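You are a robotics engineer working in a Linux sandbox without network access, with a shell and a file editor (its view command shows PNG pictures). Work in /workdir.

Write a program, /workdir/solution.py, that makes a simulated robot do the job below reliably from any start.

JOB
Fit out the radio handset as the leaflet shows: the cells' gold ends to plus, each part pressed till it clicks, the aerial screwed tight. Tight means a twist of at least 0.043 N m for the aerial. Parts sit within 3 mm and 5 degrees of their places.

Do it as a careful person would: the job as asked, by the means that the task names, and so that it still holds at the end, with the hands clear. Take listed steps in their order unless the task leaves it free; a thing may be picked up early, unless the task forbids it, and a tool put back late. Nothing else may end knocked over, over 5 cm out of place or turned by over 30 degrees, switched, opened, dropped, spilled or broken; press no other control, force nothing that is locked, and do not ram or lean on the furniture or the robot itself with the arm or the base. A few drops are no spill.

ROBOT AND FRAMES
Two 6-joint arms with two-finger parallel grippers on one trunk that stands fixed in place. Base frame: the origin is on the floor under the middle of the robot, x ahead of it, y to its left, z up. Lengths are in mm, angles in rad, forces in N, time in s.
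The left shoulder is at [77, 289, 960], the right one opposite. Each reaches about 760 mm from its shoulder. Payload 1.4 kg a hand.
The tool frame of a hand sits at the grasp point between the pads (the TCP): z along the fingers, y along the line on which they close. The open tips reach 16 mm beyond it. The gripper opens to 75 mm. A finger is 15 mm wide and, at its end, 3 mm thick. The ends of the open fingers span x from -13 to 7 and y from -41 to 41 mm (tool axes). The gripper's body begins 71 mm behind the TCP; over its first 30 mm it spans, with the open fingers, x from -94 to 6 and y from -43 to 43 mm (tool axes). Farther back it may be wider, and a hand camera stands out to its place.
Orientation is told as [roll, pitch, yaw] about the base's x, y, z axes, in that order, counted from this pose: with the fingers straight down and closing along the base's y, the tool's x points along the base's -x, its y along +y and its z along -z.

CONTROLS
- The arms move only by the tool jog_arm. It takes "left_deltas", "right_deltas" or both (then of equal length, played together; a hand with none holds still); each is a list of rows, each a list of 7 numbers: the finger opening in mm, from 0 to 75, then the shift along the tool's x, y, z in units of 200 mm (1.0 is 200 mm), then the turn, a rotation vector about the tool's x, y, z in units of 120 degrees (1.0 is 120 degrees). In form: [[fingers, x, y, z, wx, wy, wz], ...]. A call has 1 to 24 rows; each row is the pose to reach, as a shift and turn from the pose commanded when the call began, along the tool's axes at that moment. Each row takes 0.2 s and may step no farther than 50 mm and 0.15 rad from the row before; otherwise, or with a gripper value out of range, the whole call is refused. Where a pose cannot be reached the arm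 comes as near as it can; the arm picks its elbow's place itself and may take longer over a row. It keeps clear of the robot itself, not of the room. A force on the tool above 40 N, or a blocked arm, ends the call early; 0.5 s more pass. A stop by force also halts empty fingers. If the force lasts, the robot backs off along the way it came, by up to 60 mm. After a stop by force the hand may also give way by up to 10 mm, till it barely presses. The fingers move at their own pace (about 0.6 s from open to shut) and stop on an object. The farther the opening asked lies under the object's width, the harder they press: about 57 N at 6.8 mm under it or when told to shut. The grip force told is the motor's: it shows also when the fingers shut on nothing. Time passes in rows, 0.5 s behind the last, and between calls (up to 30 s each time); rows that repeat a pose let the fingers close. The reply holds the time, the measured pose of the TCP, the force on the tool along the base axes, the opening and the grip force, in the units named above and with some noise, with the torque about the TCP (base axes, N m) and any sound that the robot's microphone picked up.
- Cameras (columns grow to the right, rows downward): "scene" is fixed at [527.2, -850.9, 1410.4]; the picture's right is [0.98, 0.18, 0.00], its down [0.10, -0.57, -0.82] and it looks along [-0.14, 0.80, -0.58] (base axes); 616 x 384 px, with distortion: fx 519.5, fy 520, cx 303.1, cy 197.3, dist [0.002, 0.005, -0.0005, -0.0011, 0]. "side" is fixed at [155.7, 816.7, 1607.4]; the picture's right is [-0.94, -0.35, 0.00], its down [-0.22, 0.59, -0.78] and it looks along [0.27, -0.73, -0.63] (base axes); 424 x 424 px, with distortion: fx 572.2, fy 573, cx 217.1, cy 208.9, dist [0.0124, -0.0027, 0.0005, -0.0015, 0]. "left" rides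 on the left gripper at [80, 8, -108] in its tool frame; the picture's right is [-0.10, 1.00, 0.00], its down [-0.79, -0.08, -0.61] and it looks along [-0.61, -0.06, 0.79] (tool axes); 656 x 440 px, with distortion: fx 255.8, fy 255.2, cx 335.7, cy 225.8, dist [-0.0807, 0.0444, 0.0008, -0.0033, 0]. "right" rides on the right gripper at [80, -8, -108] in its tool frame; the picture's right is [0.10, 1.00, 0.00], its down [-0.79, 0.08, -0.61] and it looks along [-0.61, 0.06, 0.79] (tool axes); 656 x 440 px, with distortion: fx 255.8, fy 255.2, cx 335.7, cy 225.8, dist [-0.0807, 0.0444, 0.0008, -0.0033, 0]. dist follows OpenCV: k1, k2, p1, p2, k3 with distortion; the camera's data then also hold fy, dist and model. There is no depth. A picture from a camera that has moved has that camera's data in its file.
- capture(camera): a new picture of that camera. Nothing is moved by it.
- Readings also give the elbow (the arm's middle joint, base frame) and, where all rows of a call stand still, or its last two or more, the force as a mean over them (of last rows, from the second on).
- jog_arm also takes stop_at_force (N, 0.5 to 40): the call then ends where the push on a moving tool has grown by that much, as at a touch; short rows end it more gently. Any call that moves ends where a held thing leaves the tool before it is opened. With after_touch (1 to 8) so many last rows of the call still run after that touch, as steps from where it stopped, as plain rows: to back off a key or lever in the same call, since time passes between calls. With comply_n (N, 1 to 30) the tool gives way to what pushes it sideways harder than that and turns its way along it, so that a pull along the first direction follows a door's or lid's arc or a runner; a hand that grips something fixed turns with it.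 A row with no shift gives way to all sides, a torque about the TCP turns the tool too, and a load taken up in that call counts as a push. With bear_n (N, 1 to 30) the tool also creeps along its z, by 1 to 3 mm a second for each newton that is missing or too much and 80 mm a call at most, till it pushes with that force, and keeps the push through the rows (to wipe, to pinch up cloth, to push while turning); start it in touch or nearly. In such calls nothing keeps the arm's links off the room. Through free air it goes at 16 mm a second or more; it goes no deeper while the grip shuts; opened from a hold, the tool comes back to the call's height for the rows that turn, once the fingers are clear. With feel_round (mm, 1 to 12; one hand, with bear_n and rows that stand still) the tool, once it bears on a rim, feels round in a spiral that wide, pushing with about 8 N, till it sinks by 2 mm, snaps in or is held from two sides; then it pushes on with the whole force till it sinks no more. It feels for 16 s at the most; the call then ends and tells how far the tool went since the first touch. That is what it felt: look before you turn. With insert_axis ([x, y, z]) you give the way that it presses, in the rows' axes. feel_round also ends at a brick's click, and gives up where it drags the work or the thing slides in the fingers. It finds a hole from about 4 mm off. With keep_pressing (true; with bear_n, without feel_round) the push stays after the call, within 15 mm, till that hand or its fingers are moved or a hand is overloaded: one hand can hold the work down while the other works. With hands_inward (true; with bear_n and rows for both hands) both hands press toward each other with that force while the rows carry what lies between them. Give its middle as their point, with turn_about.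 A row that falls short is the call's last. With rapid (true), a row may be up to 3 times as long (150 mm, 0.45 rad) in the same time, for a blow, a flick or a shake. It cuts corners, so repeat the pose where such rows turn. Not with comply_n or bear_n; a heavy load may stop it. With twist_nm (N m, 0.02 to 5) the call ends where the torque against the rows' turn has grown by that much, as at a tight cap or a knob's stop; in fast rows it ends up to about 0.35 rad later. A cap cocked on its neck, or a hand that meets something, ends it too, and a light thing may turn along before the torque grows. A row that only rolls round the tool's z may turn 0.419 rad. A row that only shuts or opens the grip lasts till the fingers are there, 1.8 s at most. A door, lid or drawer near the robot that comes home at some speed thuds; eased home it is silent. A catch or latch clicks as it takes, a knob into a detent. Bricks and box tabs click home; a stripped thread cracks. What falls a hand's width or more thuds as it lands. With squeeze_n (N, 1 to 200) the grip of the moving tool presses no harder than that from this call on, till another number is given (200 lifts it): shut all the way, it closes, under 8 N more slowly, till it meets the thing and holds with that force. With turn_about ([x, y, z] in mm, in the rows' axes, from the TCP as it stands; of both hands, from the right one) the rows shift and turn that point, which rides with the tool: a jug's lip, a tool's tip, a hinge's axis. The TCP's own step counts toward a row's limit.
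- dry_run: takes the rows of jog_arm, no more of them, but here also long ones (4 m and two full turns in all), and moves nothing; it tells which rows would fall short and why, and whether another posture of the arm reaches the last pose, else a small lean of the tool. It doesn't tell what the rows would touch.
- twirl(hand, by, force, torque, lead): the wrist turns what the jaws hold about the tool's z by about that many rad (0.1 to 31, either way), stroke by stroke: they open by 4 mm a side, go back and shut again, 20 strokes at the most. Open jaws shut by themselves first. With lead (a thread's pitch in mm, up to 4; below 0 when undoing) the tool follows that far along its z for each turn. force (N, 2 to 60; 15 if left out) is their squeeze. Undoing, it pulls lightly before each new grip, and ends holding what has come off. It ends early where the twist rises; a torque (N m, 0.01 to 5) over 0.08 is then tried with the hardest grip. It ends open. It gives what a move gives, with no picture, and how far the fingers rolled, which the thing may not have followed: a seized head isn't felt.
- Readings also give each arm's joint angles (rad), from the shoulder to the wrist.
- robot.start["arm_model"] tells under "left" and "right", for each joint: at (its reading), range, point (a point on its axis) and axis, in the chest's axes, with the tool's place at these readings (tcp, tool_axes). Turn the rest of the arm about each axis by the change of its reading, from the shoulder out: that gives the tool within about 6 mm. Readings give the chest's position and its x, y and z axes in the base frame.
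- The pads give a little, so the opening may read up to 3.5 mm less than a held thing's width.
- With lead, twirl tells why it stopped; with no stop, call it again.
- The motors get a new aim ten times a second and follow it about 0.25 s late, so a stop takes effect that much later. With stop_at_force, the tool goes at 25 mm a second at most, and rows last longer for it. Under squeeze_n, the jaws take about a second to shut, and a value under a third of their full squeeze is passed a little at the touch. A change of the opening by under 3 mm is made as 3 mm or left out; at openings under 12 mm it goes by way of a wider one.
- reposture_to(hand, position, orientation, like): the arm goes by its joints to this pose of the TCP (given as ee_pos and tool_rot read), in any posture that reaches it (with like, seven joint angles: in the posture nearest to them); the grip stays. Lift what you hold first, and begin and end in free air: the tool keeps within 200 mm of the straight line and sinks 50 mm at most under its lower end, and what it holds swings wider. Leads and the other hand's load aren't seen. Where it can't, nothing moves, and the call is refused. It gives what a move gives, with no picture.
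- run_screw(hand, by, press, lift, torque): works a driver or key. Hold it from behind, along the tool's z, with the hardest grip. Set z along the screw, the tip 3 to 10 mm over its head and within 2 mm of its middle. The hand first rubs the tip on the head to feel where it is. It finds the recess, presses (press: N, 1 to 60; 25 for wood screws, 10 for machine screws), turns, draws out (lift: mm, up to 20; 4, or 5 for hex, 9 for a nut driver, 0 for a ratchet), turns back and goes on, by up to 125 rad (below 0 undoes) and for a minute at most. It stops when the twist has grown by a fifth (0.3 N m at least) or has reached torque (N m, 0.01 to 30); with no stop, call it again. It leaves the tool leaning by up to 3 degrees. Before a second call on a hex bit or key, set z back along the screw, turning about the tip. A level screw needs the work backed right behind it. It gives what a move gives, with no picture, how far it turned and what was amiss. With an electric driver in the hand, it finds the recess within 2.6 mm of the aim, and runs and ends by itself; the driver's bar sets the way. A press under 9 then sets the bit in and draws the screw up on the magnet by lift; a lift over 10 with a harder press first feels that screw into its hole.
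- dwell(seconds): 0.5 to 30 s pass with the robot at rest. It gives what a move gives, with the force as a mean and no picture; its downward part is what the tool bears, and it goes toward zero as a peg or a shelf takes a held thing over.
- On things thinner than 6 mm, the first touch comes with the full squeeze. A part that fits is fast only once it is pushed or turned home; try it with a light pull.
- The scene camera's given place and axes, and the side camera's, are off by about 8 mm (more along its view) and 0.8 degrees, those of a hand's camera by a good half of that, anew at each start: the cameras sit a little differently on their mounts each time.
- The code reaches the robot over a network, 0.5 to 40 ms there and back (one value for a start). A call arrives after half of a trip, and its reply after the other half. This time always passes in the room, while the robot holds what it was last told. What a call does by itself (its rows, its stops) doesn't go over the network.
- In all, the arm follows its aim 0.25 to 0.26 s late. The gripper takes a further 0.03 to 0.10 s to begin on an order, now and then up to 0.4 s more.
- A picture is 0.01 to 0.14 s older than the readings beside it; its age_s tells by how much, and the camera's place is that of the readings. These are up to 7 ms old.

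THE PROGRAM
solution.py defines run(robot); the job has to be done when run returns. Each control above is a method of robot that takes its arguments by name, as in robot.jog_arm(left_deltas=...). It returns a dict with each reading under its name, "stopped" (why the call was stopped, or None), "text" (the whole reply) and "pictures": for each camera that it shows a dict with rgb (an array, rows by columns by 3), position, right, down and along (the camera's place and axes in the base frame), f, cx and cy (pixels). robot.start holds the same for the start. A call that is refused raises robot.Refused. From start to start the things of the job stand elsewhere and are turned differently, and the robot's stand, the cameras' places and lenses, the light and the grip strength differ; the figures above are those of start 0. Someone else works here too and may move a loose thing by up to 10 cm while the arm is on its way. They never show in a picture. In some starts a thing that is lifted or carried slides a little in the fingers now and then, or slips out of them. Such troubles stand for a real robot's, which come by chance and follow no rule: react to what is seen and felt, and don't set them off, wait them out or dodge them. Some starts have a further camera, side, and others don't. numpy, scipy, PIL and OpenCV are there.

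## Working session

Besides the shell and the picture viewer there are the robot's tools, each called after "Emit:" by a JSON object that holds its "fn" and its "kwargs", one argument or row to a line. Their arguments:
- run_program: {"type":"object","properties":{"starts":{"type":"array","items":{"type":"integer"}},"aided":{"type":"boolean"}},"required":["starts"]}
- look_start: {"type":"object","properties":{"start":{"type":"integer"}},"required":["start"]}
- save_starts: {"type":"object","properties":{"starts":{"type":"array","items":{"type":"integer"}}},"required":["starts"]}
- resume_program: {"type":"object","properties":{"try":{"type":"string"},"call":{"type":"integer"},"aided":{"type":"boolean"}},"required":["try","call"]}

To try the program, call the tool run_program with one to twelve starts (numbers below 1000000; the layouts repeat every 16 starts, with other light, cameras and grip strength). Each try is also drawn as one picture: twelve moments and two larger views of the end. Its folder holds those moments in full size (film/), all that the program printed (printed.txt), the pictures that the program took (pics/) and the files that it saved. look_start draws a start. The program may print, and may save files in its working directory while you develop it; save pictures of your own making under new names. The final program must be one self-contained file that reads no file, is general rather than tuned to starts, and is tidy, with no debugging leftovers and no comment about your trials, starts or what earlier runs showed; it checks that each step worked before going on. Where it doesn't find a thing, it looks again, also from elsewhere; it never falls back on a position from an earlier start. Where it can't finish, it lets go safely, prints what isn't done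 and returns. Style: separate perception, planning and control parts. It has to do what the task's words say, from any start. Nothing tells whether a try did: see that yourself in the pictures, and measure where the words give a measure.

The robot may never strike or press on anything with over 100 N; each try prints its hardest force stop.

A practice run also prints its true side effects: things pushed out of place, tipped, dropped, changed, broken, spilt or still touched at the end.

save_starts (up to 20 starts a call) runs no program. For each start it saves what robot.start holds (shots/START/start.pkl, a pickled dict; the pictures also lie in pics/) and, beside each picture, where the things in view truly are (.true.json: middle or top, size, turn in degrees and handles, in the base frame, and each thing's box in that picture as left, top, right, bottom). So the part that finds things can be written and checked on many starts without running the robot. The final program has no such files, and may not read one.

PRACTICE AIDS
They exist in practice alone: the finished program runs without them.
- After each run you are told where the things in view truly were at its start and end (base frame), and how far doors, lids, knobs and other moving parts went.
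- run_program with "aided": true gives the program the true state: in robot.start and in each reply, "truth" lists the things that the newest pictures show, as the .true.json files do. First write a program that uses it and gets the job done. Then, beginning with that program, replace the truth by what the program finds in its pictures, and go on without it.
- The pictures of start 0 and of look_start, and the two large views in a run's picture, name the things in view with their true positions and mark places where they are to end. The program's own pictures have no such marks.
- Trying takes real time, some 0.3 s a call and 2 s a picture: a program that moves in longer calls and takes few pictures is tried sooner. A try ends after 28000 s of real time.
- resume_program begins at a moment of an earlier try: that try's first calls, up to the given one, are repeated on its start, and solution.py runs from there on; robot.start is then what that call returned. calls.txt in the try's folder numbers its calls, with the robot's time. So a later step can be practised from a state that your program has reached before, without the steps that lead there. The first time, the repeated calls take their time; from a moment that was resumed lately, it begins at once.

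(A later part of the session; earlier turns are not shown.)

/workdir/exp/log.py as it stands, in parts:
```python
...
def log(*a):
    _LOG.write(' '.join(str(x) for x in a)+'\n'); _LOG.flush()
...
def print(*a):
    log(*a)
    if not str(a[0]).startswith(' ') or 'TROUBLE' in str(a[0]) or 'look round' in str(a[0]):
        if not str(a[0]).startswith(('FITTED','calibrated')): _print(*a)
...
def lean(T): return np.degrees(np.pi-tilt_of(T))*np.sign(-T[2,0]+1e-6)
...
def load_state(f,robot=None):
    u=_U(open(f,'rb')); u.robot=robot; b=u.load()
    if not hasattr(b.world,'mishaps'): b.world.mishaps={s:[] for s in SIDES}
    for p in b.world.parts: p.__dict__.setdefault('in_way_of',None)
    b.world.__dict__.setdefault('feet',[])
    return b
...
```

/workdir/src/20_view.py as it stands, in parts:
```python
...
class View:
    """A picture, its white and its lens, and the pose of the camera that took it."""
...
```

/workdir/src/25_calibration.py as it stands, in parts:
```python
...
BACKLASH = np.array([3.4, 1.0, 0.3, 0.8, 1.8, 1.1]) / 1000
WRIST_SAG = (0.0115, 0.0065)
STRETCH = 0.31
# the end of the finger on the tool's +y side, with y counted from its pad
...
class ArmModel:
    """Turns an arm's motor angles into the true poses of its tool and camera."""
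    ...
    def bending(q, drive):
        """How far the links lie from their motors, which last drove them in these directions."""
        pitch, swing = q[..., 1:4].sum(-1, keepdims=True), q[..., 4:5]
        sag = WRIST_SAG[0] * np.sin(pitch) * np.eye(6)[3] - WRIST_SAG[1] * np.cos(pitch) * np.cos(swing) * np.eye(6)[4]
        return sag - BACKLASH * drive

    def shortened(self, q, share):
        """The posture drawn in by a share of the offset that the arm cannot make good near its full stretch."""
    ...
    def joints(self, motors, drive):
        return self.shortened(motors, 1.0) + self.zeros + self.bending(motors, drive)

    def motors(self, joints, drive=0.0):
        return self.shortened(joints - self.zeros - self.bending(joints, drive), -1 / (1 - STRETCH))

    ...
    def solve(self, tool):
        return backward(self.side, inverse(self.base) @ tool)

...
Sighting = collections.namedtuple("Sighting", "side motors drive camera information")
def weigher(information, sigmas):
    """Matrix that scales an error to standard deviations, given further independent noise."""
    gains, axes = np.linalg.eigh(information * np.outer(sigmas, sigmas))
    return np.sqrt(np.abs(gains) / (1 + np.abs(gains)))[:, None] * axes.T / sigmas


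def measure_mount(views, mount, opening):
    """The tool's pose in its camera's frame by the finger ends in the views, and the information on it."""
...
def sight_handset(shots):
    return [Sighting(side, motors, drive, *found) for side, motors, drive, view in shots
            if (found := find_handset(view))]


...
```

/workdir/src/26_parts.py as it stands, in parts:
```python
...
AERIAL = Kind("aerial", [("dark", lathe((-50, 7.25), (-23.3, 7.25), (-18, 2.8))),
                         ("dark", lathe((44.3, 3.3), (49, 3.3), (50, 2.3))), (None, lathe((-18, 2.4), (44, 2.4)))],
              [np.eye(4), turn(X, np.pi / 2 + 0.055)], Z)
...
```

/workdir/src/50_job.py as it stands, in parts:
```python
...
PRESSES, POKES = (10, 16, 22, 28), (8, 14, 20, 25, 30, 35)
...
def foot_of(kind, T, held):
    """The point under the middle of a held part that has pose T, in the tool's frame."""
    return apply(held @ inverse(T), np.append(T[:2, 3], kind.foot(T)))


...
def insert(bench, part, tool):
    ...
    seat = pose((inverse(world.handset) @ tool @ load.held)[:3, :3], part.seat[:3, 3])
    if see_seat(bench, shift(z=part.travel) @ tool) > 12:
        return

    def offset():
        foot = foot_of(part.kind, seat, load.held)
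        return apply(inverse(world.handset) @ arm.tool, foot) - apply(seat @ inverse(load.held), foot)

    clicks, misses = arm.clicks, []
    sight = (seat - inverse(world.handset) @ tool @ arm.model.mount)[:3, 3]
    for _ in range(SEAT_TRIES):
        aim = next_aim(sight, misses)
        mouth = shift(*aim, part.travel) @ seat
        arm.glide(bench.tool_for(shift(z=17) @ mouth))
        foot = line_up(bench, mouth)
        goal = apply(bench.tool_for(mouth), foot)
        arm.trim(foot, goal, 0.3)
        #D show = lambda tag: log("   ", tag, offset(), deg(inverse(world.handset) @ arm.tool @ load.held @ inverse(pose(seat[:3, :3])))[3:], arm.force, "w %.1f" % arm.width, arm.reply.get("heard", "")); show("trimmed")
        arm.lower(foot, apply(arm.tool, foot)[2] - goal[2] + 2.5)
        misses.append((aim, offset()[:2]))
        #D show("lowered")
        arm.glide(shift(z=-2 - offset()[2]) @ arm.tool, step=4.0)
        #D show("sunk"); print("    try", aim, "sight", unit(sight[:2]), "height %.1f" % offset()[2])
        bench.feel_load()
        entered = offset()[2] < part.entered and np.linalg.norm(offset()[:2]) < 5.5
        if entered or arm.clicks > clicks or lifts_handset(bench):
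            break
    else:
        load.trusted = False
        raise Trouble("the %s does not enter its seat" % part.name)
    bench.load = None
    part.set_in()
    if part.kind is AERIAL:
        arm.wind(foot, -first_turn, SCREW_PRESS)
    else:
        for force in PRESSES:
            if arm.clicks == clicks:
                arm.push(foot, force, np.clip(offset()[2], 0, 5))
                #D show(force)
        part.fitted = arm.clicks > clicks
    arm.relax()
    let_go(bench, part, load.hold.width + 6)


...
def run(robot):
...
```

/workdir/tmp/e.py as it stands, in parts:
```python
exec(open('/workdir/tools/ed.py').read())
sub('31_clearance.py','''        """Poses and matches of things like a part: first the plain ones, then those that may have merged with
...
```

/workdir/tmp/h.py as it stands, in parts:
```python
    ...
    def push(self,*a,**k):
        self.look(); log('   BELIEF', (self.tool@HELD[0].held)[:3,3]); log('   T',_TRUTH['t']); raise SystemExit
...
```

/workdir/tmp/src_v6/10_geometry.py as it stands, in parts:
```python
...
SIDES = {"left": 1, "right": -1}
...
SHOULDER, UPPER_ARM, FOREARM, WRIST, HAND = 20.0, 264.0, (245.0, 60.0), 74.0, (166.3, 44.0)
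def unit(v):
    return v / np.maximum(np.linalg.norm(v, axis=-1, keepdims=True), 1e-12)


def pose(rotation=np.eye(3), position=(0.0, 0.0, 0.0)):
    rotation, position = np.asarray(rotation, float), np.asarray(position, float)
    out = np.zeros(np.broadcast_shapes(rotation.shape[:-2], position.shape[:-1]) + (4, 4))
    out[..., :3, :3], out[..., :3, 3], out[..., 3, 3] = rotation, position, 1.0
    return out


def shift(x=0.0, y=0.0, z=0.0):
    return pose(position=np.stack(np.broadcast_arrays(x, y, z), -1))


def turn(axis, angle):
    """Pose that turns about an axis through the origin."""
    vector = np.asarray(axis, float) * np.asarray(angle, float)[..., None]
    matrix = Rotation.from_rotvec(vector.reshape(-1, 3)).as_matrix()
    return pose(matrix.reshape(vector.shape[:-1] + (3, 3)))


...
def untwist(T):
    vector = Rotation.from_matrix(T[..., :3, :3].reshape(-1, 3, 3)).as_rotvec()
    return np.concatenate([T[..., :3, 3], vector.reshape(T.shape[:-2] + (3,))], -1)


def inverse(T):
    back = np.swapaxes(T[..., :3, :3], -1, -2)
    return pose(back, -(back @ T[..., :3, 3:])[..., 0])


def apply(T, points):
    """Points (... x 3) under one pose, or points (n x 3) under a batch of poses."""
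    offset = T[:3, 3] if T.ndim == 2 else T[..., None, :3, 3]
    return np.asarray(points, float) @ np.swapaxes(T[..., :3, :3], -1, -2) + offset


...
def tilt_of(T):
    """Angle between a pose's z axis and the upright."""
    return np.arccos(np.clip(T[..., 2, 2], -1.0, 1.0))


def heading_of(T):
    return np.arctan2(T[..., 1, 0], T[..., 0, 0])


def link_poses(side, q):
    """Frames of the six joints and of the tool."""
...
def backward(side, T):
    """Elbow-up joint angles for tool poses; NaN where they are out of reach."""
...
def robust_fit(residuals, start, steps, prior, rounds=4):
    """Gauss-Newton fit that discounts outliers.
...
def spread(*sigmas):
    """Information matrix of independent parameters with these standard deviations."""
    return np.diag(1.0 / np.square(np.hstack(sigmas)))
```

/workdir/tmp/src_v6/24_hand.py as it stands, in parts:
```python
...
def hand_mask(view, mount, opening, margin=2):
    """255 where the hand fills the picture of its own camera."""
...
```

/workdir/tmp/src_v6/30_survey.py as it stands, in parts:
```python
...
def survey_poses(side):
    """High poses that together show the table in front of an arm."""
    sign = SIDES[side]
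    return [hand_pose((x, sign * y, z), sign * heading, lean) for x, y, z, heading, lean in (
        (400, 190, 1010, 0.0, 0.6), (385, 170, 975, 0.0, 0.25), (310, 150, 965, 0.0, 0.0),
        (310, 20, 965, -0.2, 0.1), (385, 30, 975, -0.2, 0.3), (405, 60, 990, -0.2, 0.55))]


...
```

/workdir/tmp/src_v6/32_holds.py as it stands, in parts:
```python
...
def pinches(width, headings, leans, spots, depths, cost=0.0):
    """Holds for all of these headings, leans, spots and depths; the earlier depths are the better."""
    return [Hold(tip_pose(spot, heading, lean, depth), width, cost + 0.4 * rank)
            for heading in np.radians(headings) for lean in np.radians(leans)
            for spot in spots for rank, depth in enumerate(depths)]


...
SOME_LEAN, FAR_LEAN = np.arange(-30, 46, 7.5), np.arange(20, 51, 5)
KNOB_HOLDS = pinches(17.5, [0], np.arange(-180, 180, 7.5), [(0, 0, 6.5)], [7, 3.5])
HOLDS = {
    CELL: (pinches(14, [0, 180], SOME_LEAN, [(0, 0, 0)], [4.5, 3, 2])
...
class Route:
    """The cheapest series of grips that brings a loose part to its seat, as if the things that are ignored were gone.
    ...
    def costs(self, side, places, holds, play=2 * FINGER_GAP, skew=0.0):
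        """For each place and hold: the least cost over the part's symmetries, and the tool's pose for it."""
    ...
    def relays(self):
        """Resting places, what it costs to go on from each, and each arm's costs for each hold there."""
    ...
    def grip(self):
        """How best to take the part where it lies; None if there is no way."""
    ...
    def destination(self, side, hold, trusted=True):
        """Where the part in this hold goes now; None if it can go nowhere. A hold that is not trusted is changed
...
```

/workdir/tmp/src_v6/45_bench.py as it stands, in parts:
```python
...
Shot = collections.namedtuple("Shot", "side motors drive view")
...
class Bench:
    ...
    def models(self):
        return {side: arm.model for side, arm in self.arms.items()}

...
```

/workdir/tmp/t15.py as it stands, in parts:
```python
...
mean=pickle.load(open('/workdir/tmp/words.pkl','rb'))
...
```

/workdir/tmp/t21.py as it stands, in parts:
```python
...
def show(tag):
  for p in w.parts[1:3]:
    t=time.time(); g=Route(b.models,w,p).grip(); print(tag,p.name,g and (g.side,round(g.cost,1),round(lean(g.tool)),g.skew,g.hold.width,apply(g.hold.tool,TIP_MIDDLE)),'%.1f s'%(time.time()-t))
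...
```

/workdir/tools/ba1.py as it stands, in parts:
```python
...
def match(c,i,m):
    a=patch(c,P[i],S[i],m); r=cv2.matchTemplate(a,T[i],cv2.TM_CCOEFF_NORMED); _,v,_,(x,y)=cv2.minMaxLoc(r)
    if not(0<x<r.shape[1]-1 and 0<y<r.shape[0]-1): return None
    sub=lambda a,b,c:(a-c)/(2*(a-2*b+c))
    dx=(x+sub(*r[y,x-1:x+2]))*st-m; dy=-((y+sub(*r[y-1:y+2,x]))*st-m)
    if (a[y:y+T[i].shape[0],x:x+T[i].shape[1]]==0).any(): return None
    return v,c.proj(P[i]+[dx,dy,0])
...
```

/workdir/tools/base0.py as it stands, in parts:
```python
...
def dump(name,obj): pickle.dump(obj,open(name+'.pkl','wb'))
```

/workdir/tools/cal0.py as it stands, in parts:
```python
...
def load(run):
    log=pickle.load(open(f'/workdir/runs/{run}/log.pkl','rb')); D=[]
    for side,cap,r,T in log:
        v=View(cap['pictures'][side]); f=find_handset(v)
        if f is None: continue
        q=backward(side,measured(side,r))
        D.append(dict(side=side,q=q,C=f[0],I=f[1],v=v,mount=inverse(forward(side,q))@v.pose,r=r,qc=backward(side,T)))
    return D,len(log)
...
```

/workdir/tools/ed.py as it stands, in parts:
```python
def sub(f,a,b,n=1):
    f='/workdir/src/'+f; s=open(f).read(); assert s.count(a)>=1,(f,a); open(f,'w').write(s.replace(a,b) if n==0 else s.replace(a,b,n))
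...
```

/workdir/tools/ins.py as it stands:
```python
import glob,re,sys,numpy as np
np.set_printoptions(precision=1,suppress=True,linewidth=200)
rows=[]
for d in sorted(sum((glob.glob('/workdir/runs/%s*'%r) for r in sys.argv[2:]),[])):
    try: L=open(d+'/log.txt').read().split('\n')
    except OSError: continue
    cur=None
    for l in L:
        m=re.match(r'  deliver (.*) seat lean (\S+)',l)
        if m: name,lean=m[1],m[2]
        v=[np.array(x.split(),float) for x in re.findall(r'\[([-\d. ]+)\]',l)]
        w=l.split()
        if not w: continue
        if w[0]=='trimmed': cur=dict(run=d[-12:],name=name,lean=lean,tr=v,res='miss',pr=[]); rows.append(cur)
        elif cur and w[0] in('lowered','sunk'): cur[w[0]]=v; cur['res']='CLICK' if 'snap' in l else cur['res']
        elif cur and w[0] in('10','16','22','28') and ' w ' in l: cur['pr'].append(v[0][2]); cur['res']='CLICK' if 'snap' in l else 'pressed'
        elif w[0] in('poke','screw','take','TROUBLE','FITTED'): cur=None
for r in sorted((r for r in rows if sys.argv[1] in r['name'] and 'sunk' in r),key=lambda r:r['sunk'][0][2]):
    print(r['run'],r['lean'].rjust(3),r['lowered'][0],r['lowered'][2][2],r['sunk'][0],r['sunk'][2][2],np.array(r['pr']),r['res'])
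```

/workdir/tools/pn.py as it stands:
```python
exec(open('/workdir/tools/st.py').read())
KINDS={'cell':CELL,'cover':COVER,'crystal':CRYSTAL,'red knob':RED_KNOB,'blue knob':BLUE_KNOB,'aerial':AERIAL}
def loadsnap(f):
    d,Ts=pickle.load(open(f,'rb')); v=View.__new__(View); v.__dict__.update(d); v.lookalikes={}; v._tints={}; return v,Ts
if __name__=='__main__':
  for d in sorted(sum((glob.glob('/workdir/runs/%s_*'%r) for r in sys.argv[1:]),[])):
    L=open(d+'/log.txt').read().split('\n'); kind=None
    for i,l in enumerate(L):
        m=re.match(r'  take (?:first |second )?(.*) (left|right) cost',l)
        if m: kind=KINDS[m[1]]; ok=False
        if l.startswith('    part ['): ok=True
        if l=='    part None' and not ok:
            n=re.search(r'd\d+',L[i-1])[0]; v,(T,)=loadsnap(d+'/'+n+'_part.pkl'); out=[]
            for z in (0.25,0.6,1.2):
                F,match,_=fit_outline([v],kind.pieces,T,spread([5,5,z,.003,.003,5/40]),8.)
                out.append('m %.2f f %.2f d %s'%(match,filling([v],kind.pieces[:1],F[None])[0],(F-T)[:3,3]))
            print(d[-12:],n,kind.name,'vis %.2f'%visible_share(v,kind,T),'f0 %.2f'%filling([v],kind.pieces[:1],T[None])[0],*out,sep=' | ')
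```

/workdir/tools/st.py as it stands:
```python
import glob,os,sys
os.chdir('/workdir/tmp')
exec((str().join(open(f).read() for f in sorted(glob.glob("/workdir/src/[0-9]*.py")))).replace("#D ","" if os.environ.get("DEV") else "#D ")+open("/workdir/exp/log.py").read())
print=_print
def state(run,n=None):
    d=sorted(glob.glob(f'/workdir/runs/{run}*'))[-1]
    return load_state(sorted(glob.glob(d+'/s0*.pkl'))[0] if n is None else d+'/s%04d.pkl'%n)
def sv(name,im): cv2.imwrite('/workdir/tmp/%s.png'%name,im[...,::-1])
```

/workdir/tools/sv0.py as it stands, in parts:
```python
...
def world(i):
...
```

```bash
cd /workdir && cat > tools/sg0.py <<'E'
import sys,json
_n=__name__; __name__='x'
exec(open('/workdir/tools/pn.py').read())
NAMES={'cell':'green cell','cover':'cell cover','crystal':'crystal','red knob':'red stick knob','blue knob':'blue stick knob','aerial':'aerial'}
def truth(n):
    out=[]
    for f in glob.glob('/workdir/shots/%d/pics/*.true.json'%(n%16)): out+=json.load(open(f))['things']
    return out
D={}
runs=sorted(sum((glob.glob('/workdir/runs/%s*'%r) for r in ('047','048','049','052','053')),[]))[int(sys.argv[1])::2]
for d in runs:
    S=sorted(glob.glob(d+'/s0*.pkl'))
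    if not S: continue
    b=load_state(S[0]); n0=int(S[0][-8:-4]); tr=truth(int(d.split('start')[1])); shots=[]
    files=sorted(glob.glob(d+'/pics/*_left.png')+glob.glob(d+'/pics/*_right.png'),key=lambda f:int(os.path.basename(f).split('_')[0]))[2:30]
    last=None; k=0
    for f in files:
        side='left' if 'left' in f else 'right'; m=b.models[side]
        v=View(dict(json.load(open(f[:-3]+'json')),rgb=cv2.imread(f)[...,::-1]),np.median(b.arms[side].whites,0))
        q=backward(side,v.pose@inverse(m.told_mount)); v.hidden=hand_mask(v,m.told_mount,75.)
        prev=backward(side,survey_poses(side)[1]) if k in (0,6,12,20) else last
        shots.append(Shot(side,q,np.tanh((q-prev)/0.01),v)); last=q; k+=1
    si=[tuple(s) for s in sight_handset(shots)]
    fingers={side:measure_mount([s.view for s in shots if s.side==side],m.told_mount,75.) for side,m in b.models.items()}
    L=open(d+'/log.txt').read().split('\n'); marks=[]; seen=set(); cur=None
    for i,l in enumerate(L):
        m=re.match(r'  take ((?:first |second )?(.*)) (left|right) cost .*\[(.*)\]',l)
        if m:
            at=np.array(m[4].split(),float); c=[np.array(t['centre']) for t in tr if t['name']==NAMES[m[2]] and np.linalg.norm(np.array(t['centre'])-at)<7]
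            cur=None if m[1] in seen or not c else (m[2],m[3],np.mean(c,0),at); seen.add(m[1]); first=True
        if cur and l.startswith('    part ['):
            v,(T,)=loadsnap(d+'/'+re.search(r'd\d+',L[i-1])[0]+'_part.pkl'); mo=b.models[cur[1]]
            j=mo.solve(v.pose@inverse(mo.mount)); q=mo.motors(j)
            for _ in range(5): q=q+j-mo.joints(q,np.zeros(6))
            marks.append((cur[0],cur[1],q,(inverse(v.pose)@T)[:3,3],cur[2],cur[3]-b.world.table*Z,first)); first=False
    h=[t for t in tr if t['name']=='radio handset'][0]
    D[d[14:]]=dict(si=si,fingers=fingers,marks=marks,told={s:m.told_mount for s,m in b.models.items()},errors={s:m.errors for s,m in b.models.items()},H=b.world.handset,Ht=(h['centre'],h['yaw']))
    print(d,len(si),len(marks),flush=True)
pickle.dump(D,open('/workdir/tmp/sg%s.pkl'%sys.argv[1],'wb'))
E
export OMP_NUM_THREADS=1; (python3 tools/sg0.py 0 | tail -3 &  python3 tools/sg0.py 1 | tail -3; wait)
```

```text
/workdir/runs/053_start222 22 15
/workdir/runs/053_start226 21 11
/workdir/runs/053_start228 21 13
/workdir/runs/053_start223 17 12
/workdir/runs/053_start227 20 17
/workdir/runs/053_start230 23 13
```

```bash
cd /workdir && cat > tools/sg1.py <<'E'
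import sys,json
_m=__name__; __name__='x'
exec(open('/workdir/tools/pn.py').read())
np.set_printoptions(precision=2,suppress=True,linewidth=200)
D={}
for k in '01': D.update(pickle.load(open('/workdir/tmp/sg%s.pkl'%k,'rb')))
G=['s_up','s_fore','s_pitchc','s_pitchs','e_fore','e_pc','e_ps','w_ps','w_pc','Lup','Lfore','Lwrist','stretch','z_r2','r_r2']
GS=np.array([.05]*9+[5,5,5,1,10,10])
def camera(m,q,dr,g):
    up,fore,p=np.sin(q[...,1]),np.sin(q[...,1]+q[...,2]-0.24),q[...,1:4].sum(-1); pc,ps=np.cos(p-np.pi/2),np.sin(p-np.pi/2)
    j=m.joints(q,dr)+g[...,12:13]*(m.shortened(q,1.0)-q); E=np.eye(6)
    j=j+(g[...,0]*up+g[...,1]*fore+g[...,2]*pc+g[...,3]*ps)[...,None]*E[1]+(g[...,4]*fore+g[...,5]*pc+g[...,6]*ps)[...,None]*E[2]+(g[...,7]*ps+g[...,8]*pc)[...,None]*E[3]
    F=link_poses(m.side,j); d=g[...,9:10]*F[1][...,:3,2]+g[...,10:11]*F[2][...,:3,0]+g[...,11:12]*F[3][...,:3,0]
    r=np.linalg.norm((F[3]-F[1])[...,:3,3],axis=-1,keepdims=True)/500
    d=d+r**4*(g[...,13:14]*Z+g[...,14:15]*F[0][...,:3,0])
    return m.base@pose(position=d)@F[-1]@m.mount
def system(d,g0):
    si=[Sighting(*s) for s in d['si']]; si=[s._replace(information=weigher(s.information,[0.3]*3+[0.001]*3)) for s in si]
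    Ht=shift(*d['Ht'][0][:2],740)@turn(Z,heading_of(d['H']))
    def res(xs):
        xs=xs[:,None]; H=pose(position=xs[...,:3])@Ht@turn(Z,xs[...,3]); g=xs[...,40:]; A=[];B=[]
        for k,side in enumerate(SIDES):
            m=ArmModel(side,d['told'][side],xs[...,4+18*k:22+18*k])
            if seen:=[np.array(c) for c in zip(*(s[1:] for s in si if s.side==side))]:
                A.append(seen[3]@untwist(inverse(H@seen[2])@camera(m,*seen[:2],g))[...,None])
            if d['fingers'][side]:
                tool,inf=d['fingers'][side]; A.append(untwist(pose(position=-tool[:3,3])@inverse(pose(tool[:3,:3])@m.mount))@weigher(inf,[0.15]*3+[0.003]*3).T)
            M=[r for r in d['marks'] if r[1]==side]
            if M:
                q,c,t=(np.array([r[i] for r in M]) for i in (2,3,4)); t=t.copy(); t[:,2]=740+np.array([r[5][2] for r in M])
                loc=(inverse(camera(m,q,0*q,g))@pose(position=t+xs[...,:3]))[...,:3,3]
                u=unit(c); a=unit(np.cross(Y,u)); b=np.cross(u,a)
                B.append(np.stack([((loc-c)*a).sum(-1),((loc-c)*b).sum(-1)],-1))
        return [np.hstack([e.reshape(len(xs),-1) for e in P]) for P in (A,B)]
    sig=np.array([1,1,1,0.2]+2*ArmModel.DOUBTS)
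    x,_,_=robust_fit(lambda xs:res(np.hstack([xs,np.tile(g0,(len(xs),1))]))[0],np.r_[np.zeros(4),d['errors']['left'],d['errors']['right']],1e-4*sig,spread(sig),6)
    st=1e-4*np.r_[sig,GS]; A,B=res(np.r_[x,g0]+np.vstack([0*st,np.diag(st)]))
    return dict(x=x,sig=sig,a=A[0],JA=((A[1:]-A[0])/st[:,None]).T,b=B[0],JB=((B[1:]-B[0])/st[:,None]).T,M=[r for s in SIDES for r in d['marks'] if r[1]==s],H=Ht)
if _m=='__main__':
    S={k:system(d,0*GS) for k,d in D.items() if d['marks']}
    pickle.dump(S,open('/workdir/tmp/sgS.pkl','wb'))
E
cat > tools/sg2.py <<'E'
import pickle,numpy as np
np.set_printoptions(precision=2,suppress=True,linewidth=200)
G=['s_up','s_fore','s_pitchc','s_pitchs','e_fore','e_pc','e_ps','w_ps','w_pc','Lup','Lfore','Lwrist','stretch','z_r2','r_r2']
GS=np.array([.05]*9+[5,5,5,1,10,10])
S=pickle.load(open('/workdir/tmp/sgS.pkl','rb'))
def fit(Bm,wl=1.0):
    Hs=Bm.T@np.diag(1/GS**2)@Bm; bs=np.zeros(len(Hs))
    for s in S.values():
        J=np.vstack([s['JA'],s['JB']]); r=np.r_[s['a'],s['b']]; w=np.r_[1/(1+s['a']**2/4),wl/(1+s['b']**2/25)]
        Jx,Jg=J[:,:40],J[:,40:]@Bm; P=np.diag(1/s['sig']**2)
        Hxx=Jx.T*w@Jx+P; Hxg=Jx.T*w@Jg; bx=Jx.T*w@r+P@s['x']
        Hs=Hs+Jg.T*w@Jg-Hxg.T@np.linalg.solve(Hxx,Hxg); bs+=Jg.T*w@r-Hxg.T@np.linalg.solve(Hxx,bx)
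    c=-np.linalg.solve(Hs,bs); return c,np.sqrt(np.diag(np.linalg.inv(Hs))),-bs@c
def predict(g):
    out=[]
    for k,s in S.items():
        w=1/(1+s['a']**2/4); Jx=s['JA'][:,:40]; P=np.diag(1/s['sig']**2); Hx=Jx.T*w@Jx+P
        dx=-np.linalg.solve(Hx,Jx.T*w@(s['a']+s['JA'][:,40:]@g)+P@s['x'])
        b=(s['b']+s['JB']@np.r_[dx,g]).reshape(-1,2); sd=np.sqrt(np.diag(s['JB'][:,:40]@np.linalg.solve(Hx,s['JB'][:,:40].T))).reshape(-1,2)
        for r,e,t in zip(s['M'],b,sd):
            B=np.array([60,300 if r[1]=='left' else -300]); R=np.linalg.norm(r[4][:2]-B)
            out.append((R,R-np.linalg.norm(s['H'][:2,3]-B),*e,*t,r[1]=='left',int(k.split('start')[1])))
    return np.array(out)
def report(g):
    o=predict(g); print('   rms',np.sqrt((o[:,2:4]**2).mean(0)),'95%',np.percentile(np.abs(o[:,2:4]),95,axis=0),'  by dR:',*['%.1f±%.1f'%(o[k,3].mean(),o[k,3].std()) for lo,hi in ((-400,-150),(-150,-50),(-50,50),(50,130),(130,200),(200,400)) for k in [(o[:,1]>lo)&(o[:,1]<=hi)]])
if __name__=='__main__':
    o=predict(0*GS); print(len(S),len(o)); print('pred sd',*['%.1f'%o[k,5].mean() for lo,hi in ((-400,-150),(-150,-50),(-50,50),(50,130),(130,200),(200,400)) for k in [(o[:,1]>lo)&(o[:,1]<=hi)]]); report(0*GS)
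    for sel in [[i] for i in range(len(G))]+[[0,1,4],[0,1,2,4,5],[0,1,2,4,5,8],[0,1,2,4,5,8,12],list(range(len(G)))]:
        Bm=np.eye(len(G))[:,sel]; c,sd,gain=fit(Bm); c0,_,gain0=fit(Bm,0.0); k=np.where(GS[sel]<.1,1000,1)
        print([G[i] for i in sel],c*k,'+-',sd*k,'gain %.0f'%gain,'| handset only',c0*k,'%.0f'%gain0); report(Bm@c)
E
python3 tools/sg1.py && python3 tools/sg2.py
```

```text
45 575
pred sd 0.7 0.5 0.6 0.7 0.7 0.8
   rms [1.98 1.4 ] 95% [4.89 2.56]   by dR: -0.2±1.6 0.3±1.0 -0.4±1.0 -1.0±1.0 -0.7±1.3 -2.3±1.3
['s_up'] [4.31] +- [0.24] gain 320 | handset only [3.46] 172
   rms [1.89 1.11] 95% [4.48 2.1 ]   by dR: -0.0±1.3 0.3±1.0 -0.1±0.9 -0.6±0.9 -0.1±1.2 -1.0±1.0
['s_fore'] [8.95] +- [0.74] gain 148 | handset only [10.52] 80
   rms [1.96 1.36] 95% [4.78 2.57]   by dR: -0.7±1.4 -0.1±0.9 -0.6±1.0 -1.0±1.0 -0.7±1.3 -2.2±1.3
['s_pitchc'] [0.9] +- [0.16] gain 32 | handset only [0.58] 10
   rms [1.97 1.35] 95% [4.89 2.55]   by dR: -0.3±1.7 0.3±1.0 -0.3±1.0 -0.8±1.0 -0.5±1.3 -1.9±1.4
['s_pitchs'] [1.57] +- [0.46] gain 12 | handset only [3.46] 39
   rms [1.98 1.43] 95% [4.87 2.57]   by dR: -0.2±1.6 0.3±1.0 -0.4±1.0 -1.1±1.0 -0.9±1.3 -2.5±1.2
['e_fore'] [3.25] +- [0.74] gain 19 | handset only [0.18] 0
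   rms [1.98 1.41] 95% [4.86 2.62]   by dR: -0.4±1.5 0.1±1.0 -0.5±1.0 -1.1±1.0 -0.8±1.3 -2.3±1.3
['e_pc'] [0.87] +- [0.15] gain 33 | handset only [0.57] 12
   rms [1.97 1.36] 95% [4.87 2.52]   by dR: -0.3±1.7 0.3±1.0 -0.3±1.0 -0.9±1.0 -0.5±1.3 -2.0±1.4
['e_ps'] [0.06] +- [0.45] gain 0 | handset only [1.51] 8
   rms [1.98 1.4 ] 95% [4.89 2.57]   by dR: -0.2±1.6 0.3±1.0 -0.4±1.0 -1.0±1.0 -0.7±1.3 -2.3±1.3
['w_ps'] [-0.09] +- [0.54] gain 0 | handset only [2.14] 12
   rms [1.98 1.4 ] 95% [4.89 2.56]   by dR: -0.2±1.6 0.3±1.0 -0.4±1.0 -1.0±1.0 -0.7±1.3 -2.2±1.3
['w_pc'] [1.09] +- [0.21] gain 26 | handset only [0.69] 10
   rms [1.97 1.37] 95% [4.85 2.53]   by dR: -0.2±1.7 0.3±1.0 -0.3±1.0 -0.9±1.0 -0.6±1.3 -2.1±1.4
['Lup'] [-0.05] +- [0.08] gain 0 | handset only [0.05] 0
   rms [1.98 1.4 ] 95% [4.9  2.57]   by dR: -0.2±1.6 0.3±1.0 -0.4±1.0 -1.0±1.0 -0.7±1.3 -2.3±1.3
['Lfore'] [-0.89] +- [0.08] gain 111 | handset only [-0.56] 30
   rms [1.93 1.34] 95% [4.63 2.61]   by dR: -0.5±1.4 -0.0±1.0 -0.5±1.0 -1.0±1.0 -0.7±1.2 -2.2±1.2
['Lwrist'] [-0.68] +- [0.08] gain 70 | handset only [-0.5] 31
   rms [1.96 1.33] 95% [4.82 2.53]   by dR: -0.3±1.7 0.3±1.0 -0.3±1.0 -0.8±1.0 -0.5±1.3 -1.9±1.4
['stretch'] [0.15] +- [0.05] gain 8 | handset only [-0.36] 17
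   rms [1.96 1.34] 95% [4.7  2.53]   by dR: -0.2±1.6 0.3±1.0 -0.4±1.0 -0.9±1.0 -0.7±1.3 -2.1±1.2
['z_r2'] [-1.48] +- [0.12] gain 147 | handset only [-1.19] 67
   rms [1.95 1.31] 95% [4.52 2.52]   by dR: -0.4±1.4 -0.0±1.0 -0.5±1.0 -0.9±1.0 -0.6±1.2 -1.9±1.2
['r_r2'] [-0.69] +- [0.09] gain 62 | handset only [-0.32] 11
   rms [1.94 1.32] 95% [4.87 2.48]   by dR: -0.2±1.4 0.3±1.0 -0.3±1.0 -1.0±1.0 -0.7±1.2 -2.2±1.2
['s_up', 's_fore', 'e_fore'] [ 3.67  6.99 -1.63] +- [0.27 1.16 1.12] gain 378 | handset only [ 2.94  5.45 -1.61] 188
   rms [1.89 1.08] 95% [4.46 2.17]   by dR: -0.3±1.2 0.1±0.9 -0.2±0.9 -0.6±0.9 -0.2±1.2 -1.1±1.0
['s_up', 's_fore', 's_pitchc', 'e_fore', 'e_pc'] [4.49 6.41 0.49 0.21 1.42] +- [0.27 1.17 0.36 1.14 0.34] gain 512 | handset only [ 4.37  4.23  1.04 -0.08  1.01] 288
   rms [1.86 1.02] 95% [4.34 2.17]   by dR: -0.5±1.3 0.0±0.9 -0.0±0.9 -0.2±0.8 0.3±1.2 -0.4±1.0
['s_up', 's_fore', 's_pitchc', 'e_fore', 'e_pc', 'w_pc'] [ 4.57  6.6  -0.98 -0.01  4.38 -2.59] +- [0.28 1.17 0.7  1.15 1.25 1.06] gain 518 | handset only [ 4.44  4.42 -0.33 -0.5   3.73 -2.35] 292
   rms [1.85 1.01] 95% [4.35 2.17]   by dR: -0.5±1.3 0.0±0.9 -0.0±0.9 -0.2±0.8 0.3±1.2 -0.4±1.0
['s_up', 's_fore', 's_pitchc', 'e_fore', 'e_pc', 'w_pc', 'stretch'] [ 4.58  6.68 -1.01 -0.09  4.46 -2.67 -0.03] +- [0.28 1.18 0.7  1.16 1.26 1.06 0.06] gain 518 | handset only [ 4.44  4.61 -0.51 -1.08  4.13 -2.75 -0.39] 311
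   rms [1.86 1.02] 95% [4.37 2.17]   by dR: -0.5±1.3 0.0±0.9 -0.0±0.9 -0.2±0.8 0.3±1.2 -0.4±1.0
['s_up', 's_fore', 's_pitchc', 's_pitchs', 'e_fore', 'e_pc', 'e_ps', 'w_ps', 'w_pc', 'Lup', 'Lfore', 'Lwrist', 'stretch', 'z_r2', 'r_r2'] [  5.95  18.13  -2.93  -7.97 -11.76   8.66  16.72   0.01  -0.79   0.21  -0.44   0.7    0.01   1.33   0.15] +- [0.62 2.48 1.36 2.11 2.6  2.1  2.27 1.43 1.17 0.3  0.4  0.38 0.06 0.55 0.41] gain 659 | handset only [  5.37  11.82  -1.43  -6.85 -18.81   7.31  19.67   2.06  -0.16  -0.35   0.24   0.18  -0.34   0.07   0.7 ] 481
   rms [1.83 0.97] 95% [4.35 1.96]   by dR: -0.3±1.2 0.2±0.9 -0.0±0.9 -0.1±0.8 0.1±1.1 -0.6±0.8
```

```bash
cd /workdir && for k in crystal cover aerial; do echo $k; python3 tools/ins.py $k 047 048 049 052 053 | tail -22 | cut -c1-150; done; python3 - <<'E'
import subprocess,re,numpy as np
for k in ('knob','crystal','cover'):
    o=subprocess.run(['python3','/workdir/tools/ins.py',k,'047','048','049','052','053'],capture_output=True,text=True).stdout.split('\n')
    h=[float(re.findall(r'\[([^\]]*)\]',l)[2].split()[0]) for l in o if 'CLICK' in l and re.findall(r'\[([^\]]*)\]',l)[2].strip()]
    print(k,len(h),np.round(np.percentile(h,[0,10,50,90,100]),1))
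E
```

```text
crystal
053_start227 -51 [-0.8  0.6  4.9] 1.8 [-1.  -0.3  2.8] 5.2 [ 0.3 -1.8] CLICK
053_start223  45 [ 0.2 -0.6  6.9] 1.7 [-0.9 -1.   2.9] 2.5 [-3.2] CLICK
/048_start25 -44 [ 1.5 -0.1  8.9] 4.3 [-0.5  0.6  3. ] 2.7 [-1.2] CLICK
052_start211 -51 [-1.   0.3  4.3] 2.3 [-1.1 -0.   3.3] 5.0 [ 0.8 -1.6] CLICK
/049_start39  13 [-0.2  0.4  5.6] 1.1 [-0.2  0.5  5.4] 6.4 [] miss
/047_start23  14 [-0.1 -0.8  6.1] 1.0 [ 0.1 -0.9  5.5] 6.0 [] miss
/049_start36  14 [-1.1 -0.2  6.2] 1.9 [-0.6 -0.9  5.6] 8.2 [] miss
/049_start39  13 [ 0.  -0.5  5.8] 1.2 [-0.1  0.   5.6] 7.0 [] miss
052_start212  14 [-0.8 -0.4  5.9] 2.8 [-0.1 -1.2  5.6] 4.5 [] miss
048_start102  22 [0.3 0.4 6.5] 2.4 [0.2 0.8 5.8] 4.7 [] miss
052_start214  22 [-0.2  0.9  6.5] 3.2 [0.3 0.7 5.8] 8.0 [] miss
/049_start36  14 [ 0.5 -0.2  6.4] 1.7 [ 1.5 -1.3  6. ] 9.5 [] miss
052_start209  22 [0.7 0.1 6.9] 1.7 [ 0.1 -0.8  6.1] 8.1 [] miss
049_start118  14 [-0.1  1.   6.6] 2.0 [0.9 0.4 6.2] 8.6 [] miss
/049_start37  22 [0.9 0.3 6.8] 2.8 [0.  1.  6.3] 7.4 [] miss
052_start209  22 [-0.5 -0.8  6.6] 1.4 [-1.  -0.9  6.3] 7.8 [] miss
/048_start86   5 [1.6 4.6 7. ] 2.6 [2.1 3.4 6.7] 9.7 [] miss
049_start118  14 [0.9 1.4 7.1] 2.8 [1.2 1.2 6.7] 8.2 [] miss
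/049_start34  14 [0.7 0.8 7. ] 2.4 [0.7 1.  6.8] 4.6 [] miss
/048_start86   5 [2.7 6.2 7.2] 1.9 [2.4 5.  6.9] 9.1 [] miss
/048_start25 -44 [-1.7  0.5  9.6] 2.7 [-1.7 -2.6  9.5] 4.0 [] miss
053_start227 -51 [ 1.  -3.9 14.4] 5.0 [ 1.5 -5.  14.2] 7.8 [] miss
cover
052_start210  30 [ 0.2 -0.5 15.2] 1.1 [-0.8  0.3  1.1] 3.5 [-0.8 -2.8 -6.7] CLICK
052_start217  30 [ 0.6  0.1 16.3] 1.8 [-1.2 -0.3  1.1] 1.8 [-1.4 -3.8 -8.1] CLICK
053_start222  30 [-0.2  0.5 14. ] 1.5 [0.3 0.4 1.1] 3.3 [-1.5 -3.6 -6. ] CLICK
053_start228  22 [ 0.1  0.8 15.1] 1.0 [ 0.6 -1.2  1.1] 3.7 [-1.4 -3.3 -7.2] CLICK
053_start223  22 [ 0.3  0.1 15.5] 0.7 [-0.2  0.3  1.2] 1.8 [-0.4 -2.  -5.1] CLICK
049_start118  30 [ 0.1  0.4 14.3] 0.7 [ 0.7 -0.   1.3] 2.9 [-1.1 -3.5 -7.8] CLICK
/049_start33   7 [ 0.9 -0.6 14.7] 1.8 [-0.  -0.   1.3] 4.4 [ 0.2 -1.9 -4.2] CLICK
052_start209   7 [ 1.  -0.4 14.8] 0.9 [0.4 0.2 1.3] 4.6 [-0.3 -2.3] CLICK
052_start215  30 [ 0.1 -0.2 15.1] 0.5 [-0.8  0.3  1.3] 3.7 [-0.1 -1.5 -4.8] CLICK
048_start102  30 [ 0.4  0.3 14.3] 1.0 [-0.5  0.4  1.4] 2.7 [-1.  -4.1] CLICK
/048_start26  30 [ 0.5 -0.  14.8] 1.0 [ 0.1 -1.6  1.4] 2.0 [-1.6 -4.1 -8.6] CLICK
/048_start70  30 [-0.4  0.6 15.2] 0.5 [-0.3 -0.1  1.4] 3.8 [-1.  -3.8] CLICK
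052_start216   0 [-0.7 -0.3 14. ] 1.0 [-0.6  0.4  1.4] 3.3 [ 0.3 -1.  -2.4] CLICK
053_start230  30 [ 0.1  0.9 15.3] 0.7 [ 0.6 -0.1  1.4] 2.7 [-0.9 -4.3] CLICK
/048_start25  30 [-0.6  0.4 15.3] 1.3 [-1.2 -0.4  1.5] 3.9 [ -1.1  -3.6  -7.4 -13.3] CLICK
052_start208  30 [-0.4 -0.3 15.5] 0.9 [-1.1  0.8  1.5] 3.0 [-0.3 -1.6 -4.8] CLICK
053_start226  30 [-0.5 -0.4 14.4] 0.7 [-0.4  0.6  1.5] 3.1 [-0.7 -3.5] CLICK
/049_start48  29 [-0.4 -0.5 14.9] 0.7 [-0.5  0.1  1.7] 3.4 [ 0.3 -1.1 -3.8] CLICK
052_start211  23 [ 0.3  0.2 15. ] 1.2 [ 1.  -0.5  3.3] 4.9 [ 2.   0.9 -1.6 -5.4] CLICK
/047_start23  29 [ 0.2  0.1 15.6] 1.6 [ 0.3 -0.4  6. ] 7.3 [ 4.9  3.8 -0.5] CLICK
053_start220  15 [ 1.  -0.7 15.1] 2.2 [ 0.8 -1.  13.1] 17.2 [] miss
/048_start86  34 [ 2.7 -0.4 14.6] 9.0 [ 2.8 -9.3 16.7] 14.5 [] miss
aerial
052_start214  38 [ 0.5 -0.3  4.4] -0.5 [-1.4 -0.7  3.5] 8.2 [] miss
053_start221  30 [ 0.8 -0.5  6. ] 0.2 [1.2 0.9 3.5] 3.5 [] miss
048_start102  30 [-0.6  2.   4.6] 0.7 [-0.3  2.2  3.6] 4.8 [] miss
052_start212  23 [-1.  -0.7  4.7] 0.9 [-0.7  0.7  3.8] 5.5 [] miss
/047_start24  22 [ 0.8 -0.9  4.1] 0.4 [1.9 0.4 3.9] 7.1 [] miss
/049_start39  30 [-0.3  0.2  7.4] 1.1 [1.3 1.1 3.9] 6.0 [] miss
/049_start86  38 [0.1 0.5 7.6] 1.4 [1.  0.6 3.9] 5.7 [] miss
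053_start222  23 [ 0.2 -0.2  3.7] 2.0 [0.9 0.1 3.9] 6.0 [] miss
049_start118  37 [-1.5  0.6  7.3] 1.5 [-1.9  0.8  4. ] 2.0 [] miss
052_start208  23 [-1.  -0.7  4. ] 1.0 [-0.9 -1.2  4.1] 7.6 [] miss
/048_start27  22 [0.4 0.8 6.4] 1.3 [0.2 1.5 4.2] 5.2 [] miss
/049_start40  22 [0.1 0.  4.5] 3.3 [ 0.1 -0.   4.2] 8.4 [] miss
053_start230  38 [-2.   3.1  5.4] 0.2 [-3.7  3.1  4.3] 2.7 [] miss
052_start216  22 [ 1.6 -0.9  4.8] 1.2 [ 2.3 -0.2  4.6] 5.4 [] miss
053_start230  38 [ 1.2 -0.4  8.6] 1.0 [-0.3 -0.3  6.4] 2.2 [] miss
/049_start33  23 [0.1 0.6 8.4] 2.9 [0.7 1.  7.5] 8.9 [] miss
/049_start37  23 [-0.2 -0.3  8.4] 3.8 [-1.8  0.9  7.8] 9.2 [] miss
052_start215  30 [-0.8  2.3  8.7] 3.2 [0.  2.9 8.2] 7.1 [] miss
048_start102  30 [ 0.  -0.3  8.9] 5.4 [ 0.  -0.6  8.5] 6.0 [] miss
048_start102  30 [-0.3 -0.2  9.1] 5.5 [-0.  -0.4  8.6] 7.7 [] miss
049_start118  37 [0.8 0.3 9.5] 3.6 [0.8 0.1 9.1] 6.1 [] miss
052_start216  22 [-0.7  0.4  9.6] 3.3 [-1.   1.1  9.3] 10.4 [] miss
knob 78 [-3.9 -2.4 -1.   0.   1.2]
crystal 41 [-3.6 -3.  -1.4 -0.2  0.8]
cover 40 [-1.6 -1.4 -0.8  0.2  4.9]
```

```bash
cd /workdir && cp -r src tmp/src_v7 && python3 - <<'E'
exec(open('tools/ed.py').read())
sub('25_calibration.py','''WRIST_SAG = (0.0115, 0.0065)
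''','''# how far a level upper arm, forearm and hand bend the shoulder, the elbow and the wrist, and the hand its swivel
SAG, SWIVEL_SAG = np.array([[0, 4.5, 0, 0, 0, 0], [0, 6.0, 0.3, 0, 0, 0], [0, 0.6, 1.3, 11.5, 0, 0]]) / 1000, 0.0065
''')
sub('25_calibration.py','''        pitch, swing = q[..., 1:4].sum(-1, keepdims=True), q[..., 4:5]
        sag = WRIST_SAG[0] * np.sin(pitch) * np.eye(6)[3] - WRIST_SAG[1] * np.cos(pitch) * np.cos(swing) * np.eye(6)[4]
        return sag - BACKLASH * drive
''','''        pitches = np.cumsum(q[..., 1:4], -1) - (0, np.arctan2(FOREARM[1], FOREARM[0]), 0)
        bank = np.cos(pitches[..., 2:]) * np.cos(q[..., 4:5])
        return np.sin(pitches) @ SAG - SWIVEL_SAG * bank * np.eye(6)[4] - BACKLASH * drive
''')
sub('32_holds.py','''KNOB_HOLDS = pinches(17.5, [0], np.arange(-180, 180, 7.5), [(0, 0, 6.5)], [7, 3.5])
''','''KNOB_HOLDS = (pinches(17.5, [0], np.arange(-180, 180, 7.5), [(0, 0, 6.5)], [7, 3.5])
              + pinches(16, [0], np.arange(120, 241, 7.5), [(0, 0, -3)], [4], 2.0))
''')
sub('50_job.py','''        entered = offset()[2] < part.entered and np.linalg.norm(offset()[:2]) < 5.5
        if entered or''','''        entered = offset()[2] < part.entered and np.linalg.norm(offset()[:2]) < 5.5
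        if entered and part.kind is not AERIAL:
            press(PRESSES[0])
            entered = offset()[2] < part.entered - 2
        if entered or''')
sub('50_job.py','''        for force in PRESSES:
            if arm.clicks == clicks:
                arm.push(foot, force, np.clip(offset()[2], 0, 5))
                #D show(force)
''','''        for force in PRESSES[1:]:
            press(force)
''')
sub('50_job.py','''    clicks, misses = arm.clicks, []
''','''    def press(force):
        if arm.clicks == clicks:
            arm.push(foot_of(part.kind, seat, load.held), force, np.clip(offset()[2], 0, 5))
            #D show(force)

    clicks, misses = arm.clicks, []
''')
E
grep -n WRIST_SAG src/*; python3 - <<'E'
exec(open('/workdir/tools/st.py').read())
b=state('053_start220',450); p=b.world.parts[5]; print(p.pose[:3,3],np.degrees(tilt_of(p.pose)))
for i in range(5):
    t=time.time(); r=Route(b.models,b.world,p); g=r.grip()
    if g is None: print('none'); break
    goal=r.destination(g.side,g.hold._replace(tool=inverse(p.pose)@g.tool))
    print(g.side,'%.1f'%g.cost,g.hold.width,'lean %.0f'%lean(g.tool),'->',goal.rest is None,'lean %.0f'%lean(goal.tool),goal.tool[:3,3],'%.1fs'%(time.time()-t))
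    if goal.rest is None: break
    p.pose=goal.rest; print('  tilt',np.degrees(tilt_of(p.pose)))
E
```

```text
[280.4  95.1 779.6] 178.81539086041286
none
```

```bash
cd /workdir && python3 - <<'E'
exec(open('/workdir/tools/st.py').read())
b=state('053_start220',450); p=b.world.parts[5]; print((inverse(b.world.handset)@p.pose)[:3,3])
P=p.pose.copy()
for pos in (P[:3,3],[400,-50,750.1],[520,150,750.1],apply(b.world.handset,(55,35,40.1))):
  p.pose=pose(P[:3,:3],pos); print(pos)
  for i in range(5):
    t=time.time(); r=Route(b.models,b.world,p); g=r.grip()
    if g is None:
        for s in SIDES:
            c=r.costs(s,p.pose[None],r.holds)[0][0]; print(s,[(h.width,round(lean(h.tool)),round(k,1)) for h,k in zip(r.holds,c) if k<1000])
        print(r.relays[1]); break
    goal=r.destination(g.side,g.hold._replace(tool=inverse(p.pose)@g.tool))
    print(g.side,'%.1f'%g.cost,g.hold.width,'lean %.0f'%lean(g.tool),'->',goal.rest is None,'lean %.0f'%lean(goal.tool),goal.tool[:3,3],'%.1fs'%(time.time()-t))
    if goal.rest is None: break
    p.pose=goal.rest; print('  tilt',np.degrees(tilt_of(p.pose)))
E
```

```text
[ 45.5 -43.7  39.6]
[280.4  95.1 779.6]
left [(16, 150, np.float64(1.4)), (16, 158, np.float64(1.2)), (16, 165, np.float64(0.7)), (16, 172, np.float64(0.6)), (16, 180, np.float64(0.6)), (16, -172, np.float64(0.8)), (16, -165, np.float64(1.1)), (16, -158, np.float64(1.7))]
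right [(16, 172, np.float64(1.0)), (16, 180, np.float64(1.0)), (16, -172, np.float64(0.9)), (16, -165, np.float64(2.1)), (16, -142, np.float64(3.8)), (16, -135, np.float64(2.4)), (16, -128, np.float64(2.5))]
[ 7.0  9.3 10.0 16.2 10.1 16.1 10.3  9.4  9.3  7.0  9.3 10.2 16.2 11.9 10.2 10.5  9.7  9.3  7.1 10.4 16.2 16.4 10.1 14.7  9.8 13.2  9.4  7.1 10.7 16.2 16.5 12.5 10.2  9.8  9.4  9.3  7.1
  9.3 16.4 16.4  9.9 10.2 13.3 10.0  9.5  7.1  9.4 16.4 16.4  9.6 11.9  9.5 16.1  9.9]
[400, -50, 750.1]
left [(17.5, 180, np.float64(2.0)), (16, 142, np.float64(1.4)), (16, 150, np.float64(1.0)), (16, 158, np.float64(0.8)), (16, 165, np.float64(0.7)), (16, 172, np.float64(0.6)), (16, 180, np.float64(0.6)), (16, -172, np.float64(0.5)), (16, -165, np.float64(0.5)), (16, -158, np.float64(0.6)), (16, -150, np.float64(0.8)), (16, -142, np.float64(1.1)), (16, -135, np.float64(1.6)), (16, -128, np.float64(2.9))]
right [(17.5, 180, np.float64(1.8)), (16, 150, np.float64(1.1)), (16, 158, np.float64(0.7)), (16, 165, np.float64(0.6)), (16, 172, np.float64(0.5)), (16, 180, np.float64(0.4)), (16, -172, np.float64(0.4)), (16, -165, np.float64(0.5)), (16, -158, np.float64(0.6)), (16, -150, np.float64(0.8)), (16, -142, np.float64(1.0)), (16, -135, np.float64(1.3)), (16, -128, np.float64(1.7))]
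[ 7.0  9.3 10.0 16.2 10.1 16.1 10.3  9.4  9.3  7.0  9.3 10.2 16.2 11.9 10.2 10.5  9.7  9.3  7.1 10.4 16.2 16.4 10.1 14.7  9.8 13.2  9.4  7.1 10.7 16.2 16.5 12.5 10.2  9.8  9.4  9.3  7.1
  9.3 16.4 16.4  9.9 10.2 13.3 10.0  9.5  7.1  9.4 16.4 16.4  9.6 11.9  9.5 16.1  9.9]
[520, 150, 750.1]
left [(17.5, 180, np.float64(1.7)), (16, 142, np.float64(1.2)), (16, 150, np.float64(1.0)), (16, 158, np.float64(0.8)), (16, 165, np.float64(0.6)), (16, 172, np.float64(0.5)), (16, 180, np.float64(0.5)), (16, -172, np.float64(0.5)), (16, -165, np.float64(0.5)), (16, -158, np.float64(0.6)), (16, -150, np.float64(0.8)), (16, -142, np.float64(1.1)), (16, -135, np.float64(1.4)), (16, -128, np.float64(1.8))]
right [(16, -135, np.float64(1.5)), (16, -128, np.float64(1.8))]
[ 7.0  9.3 10.0 16.2 10.1 16.1 10.3  9.4  9.3  7.0  9.3 10.2 16.2 11.9 10.2 10.5  9.7  9.3  7.1 10.4 16.2 16.4 10.1 14.7  9.8 13.2  9.4  7.1 10.7 16.2 16.5 12.5 10.2  9.8  9.4  9.3  7.1
  9.3 16.4 16.4  9.9 10.2 13.3 10.0  9.5  7.1  9.4 16.4 16.4  9.6 11.9  9.5 16.1  9.9]
[316.1  24.3 780.1]
right 15.1 16 lean -51 -> False lean 43 [ 352.7 -157.3  756.5] 3.6s
  tilt 84.27042204869176
left 3.9 17.5 lean 47 -> True lean -37 [284.8  52.9 809.3] 0.1s
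```

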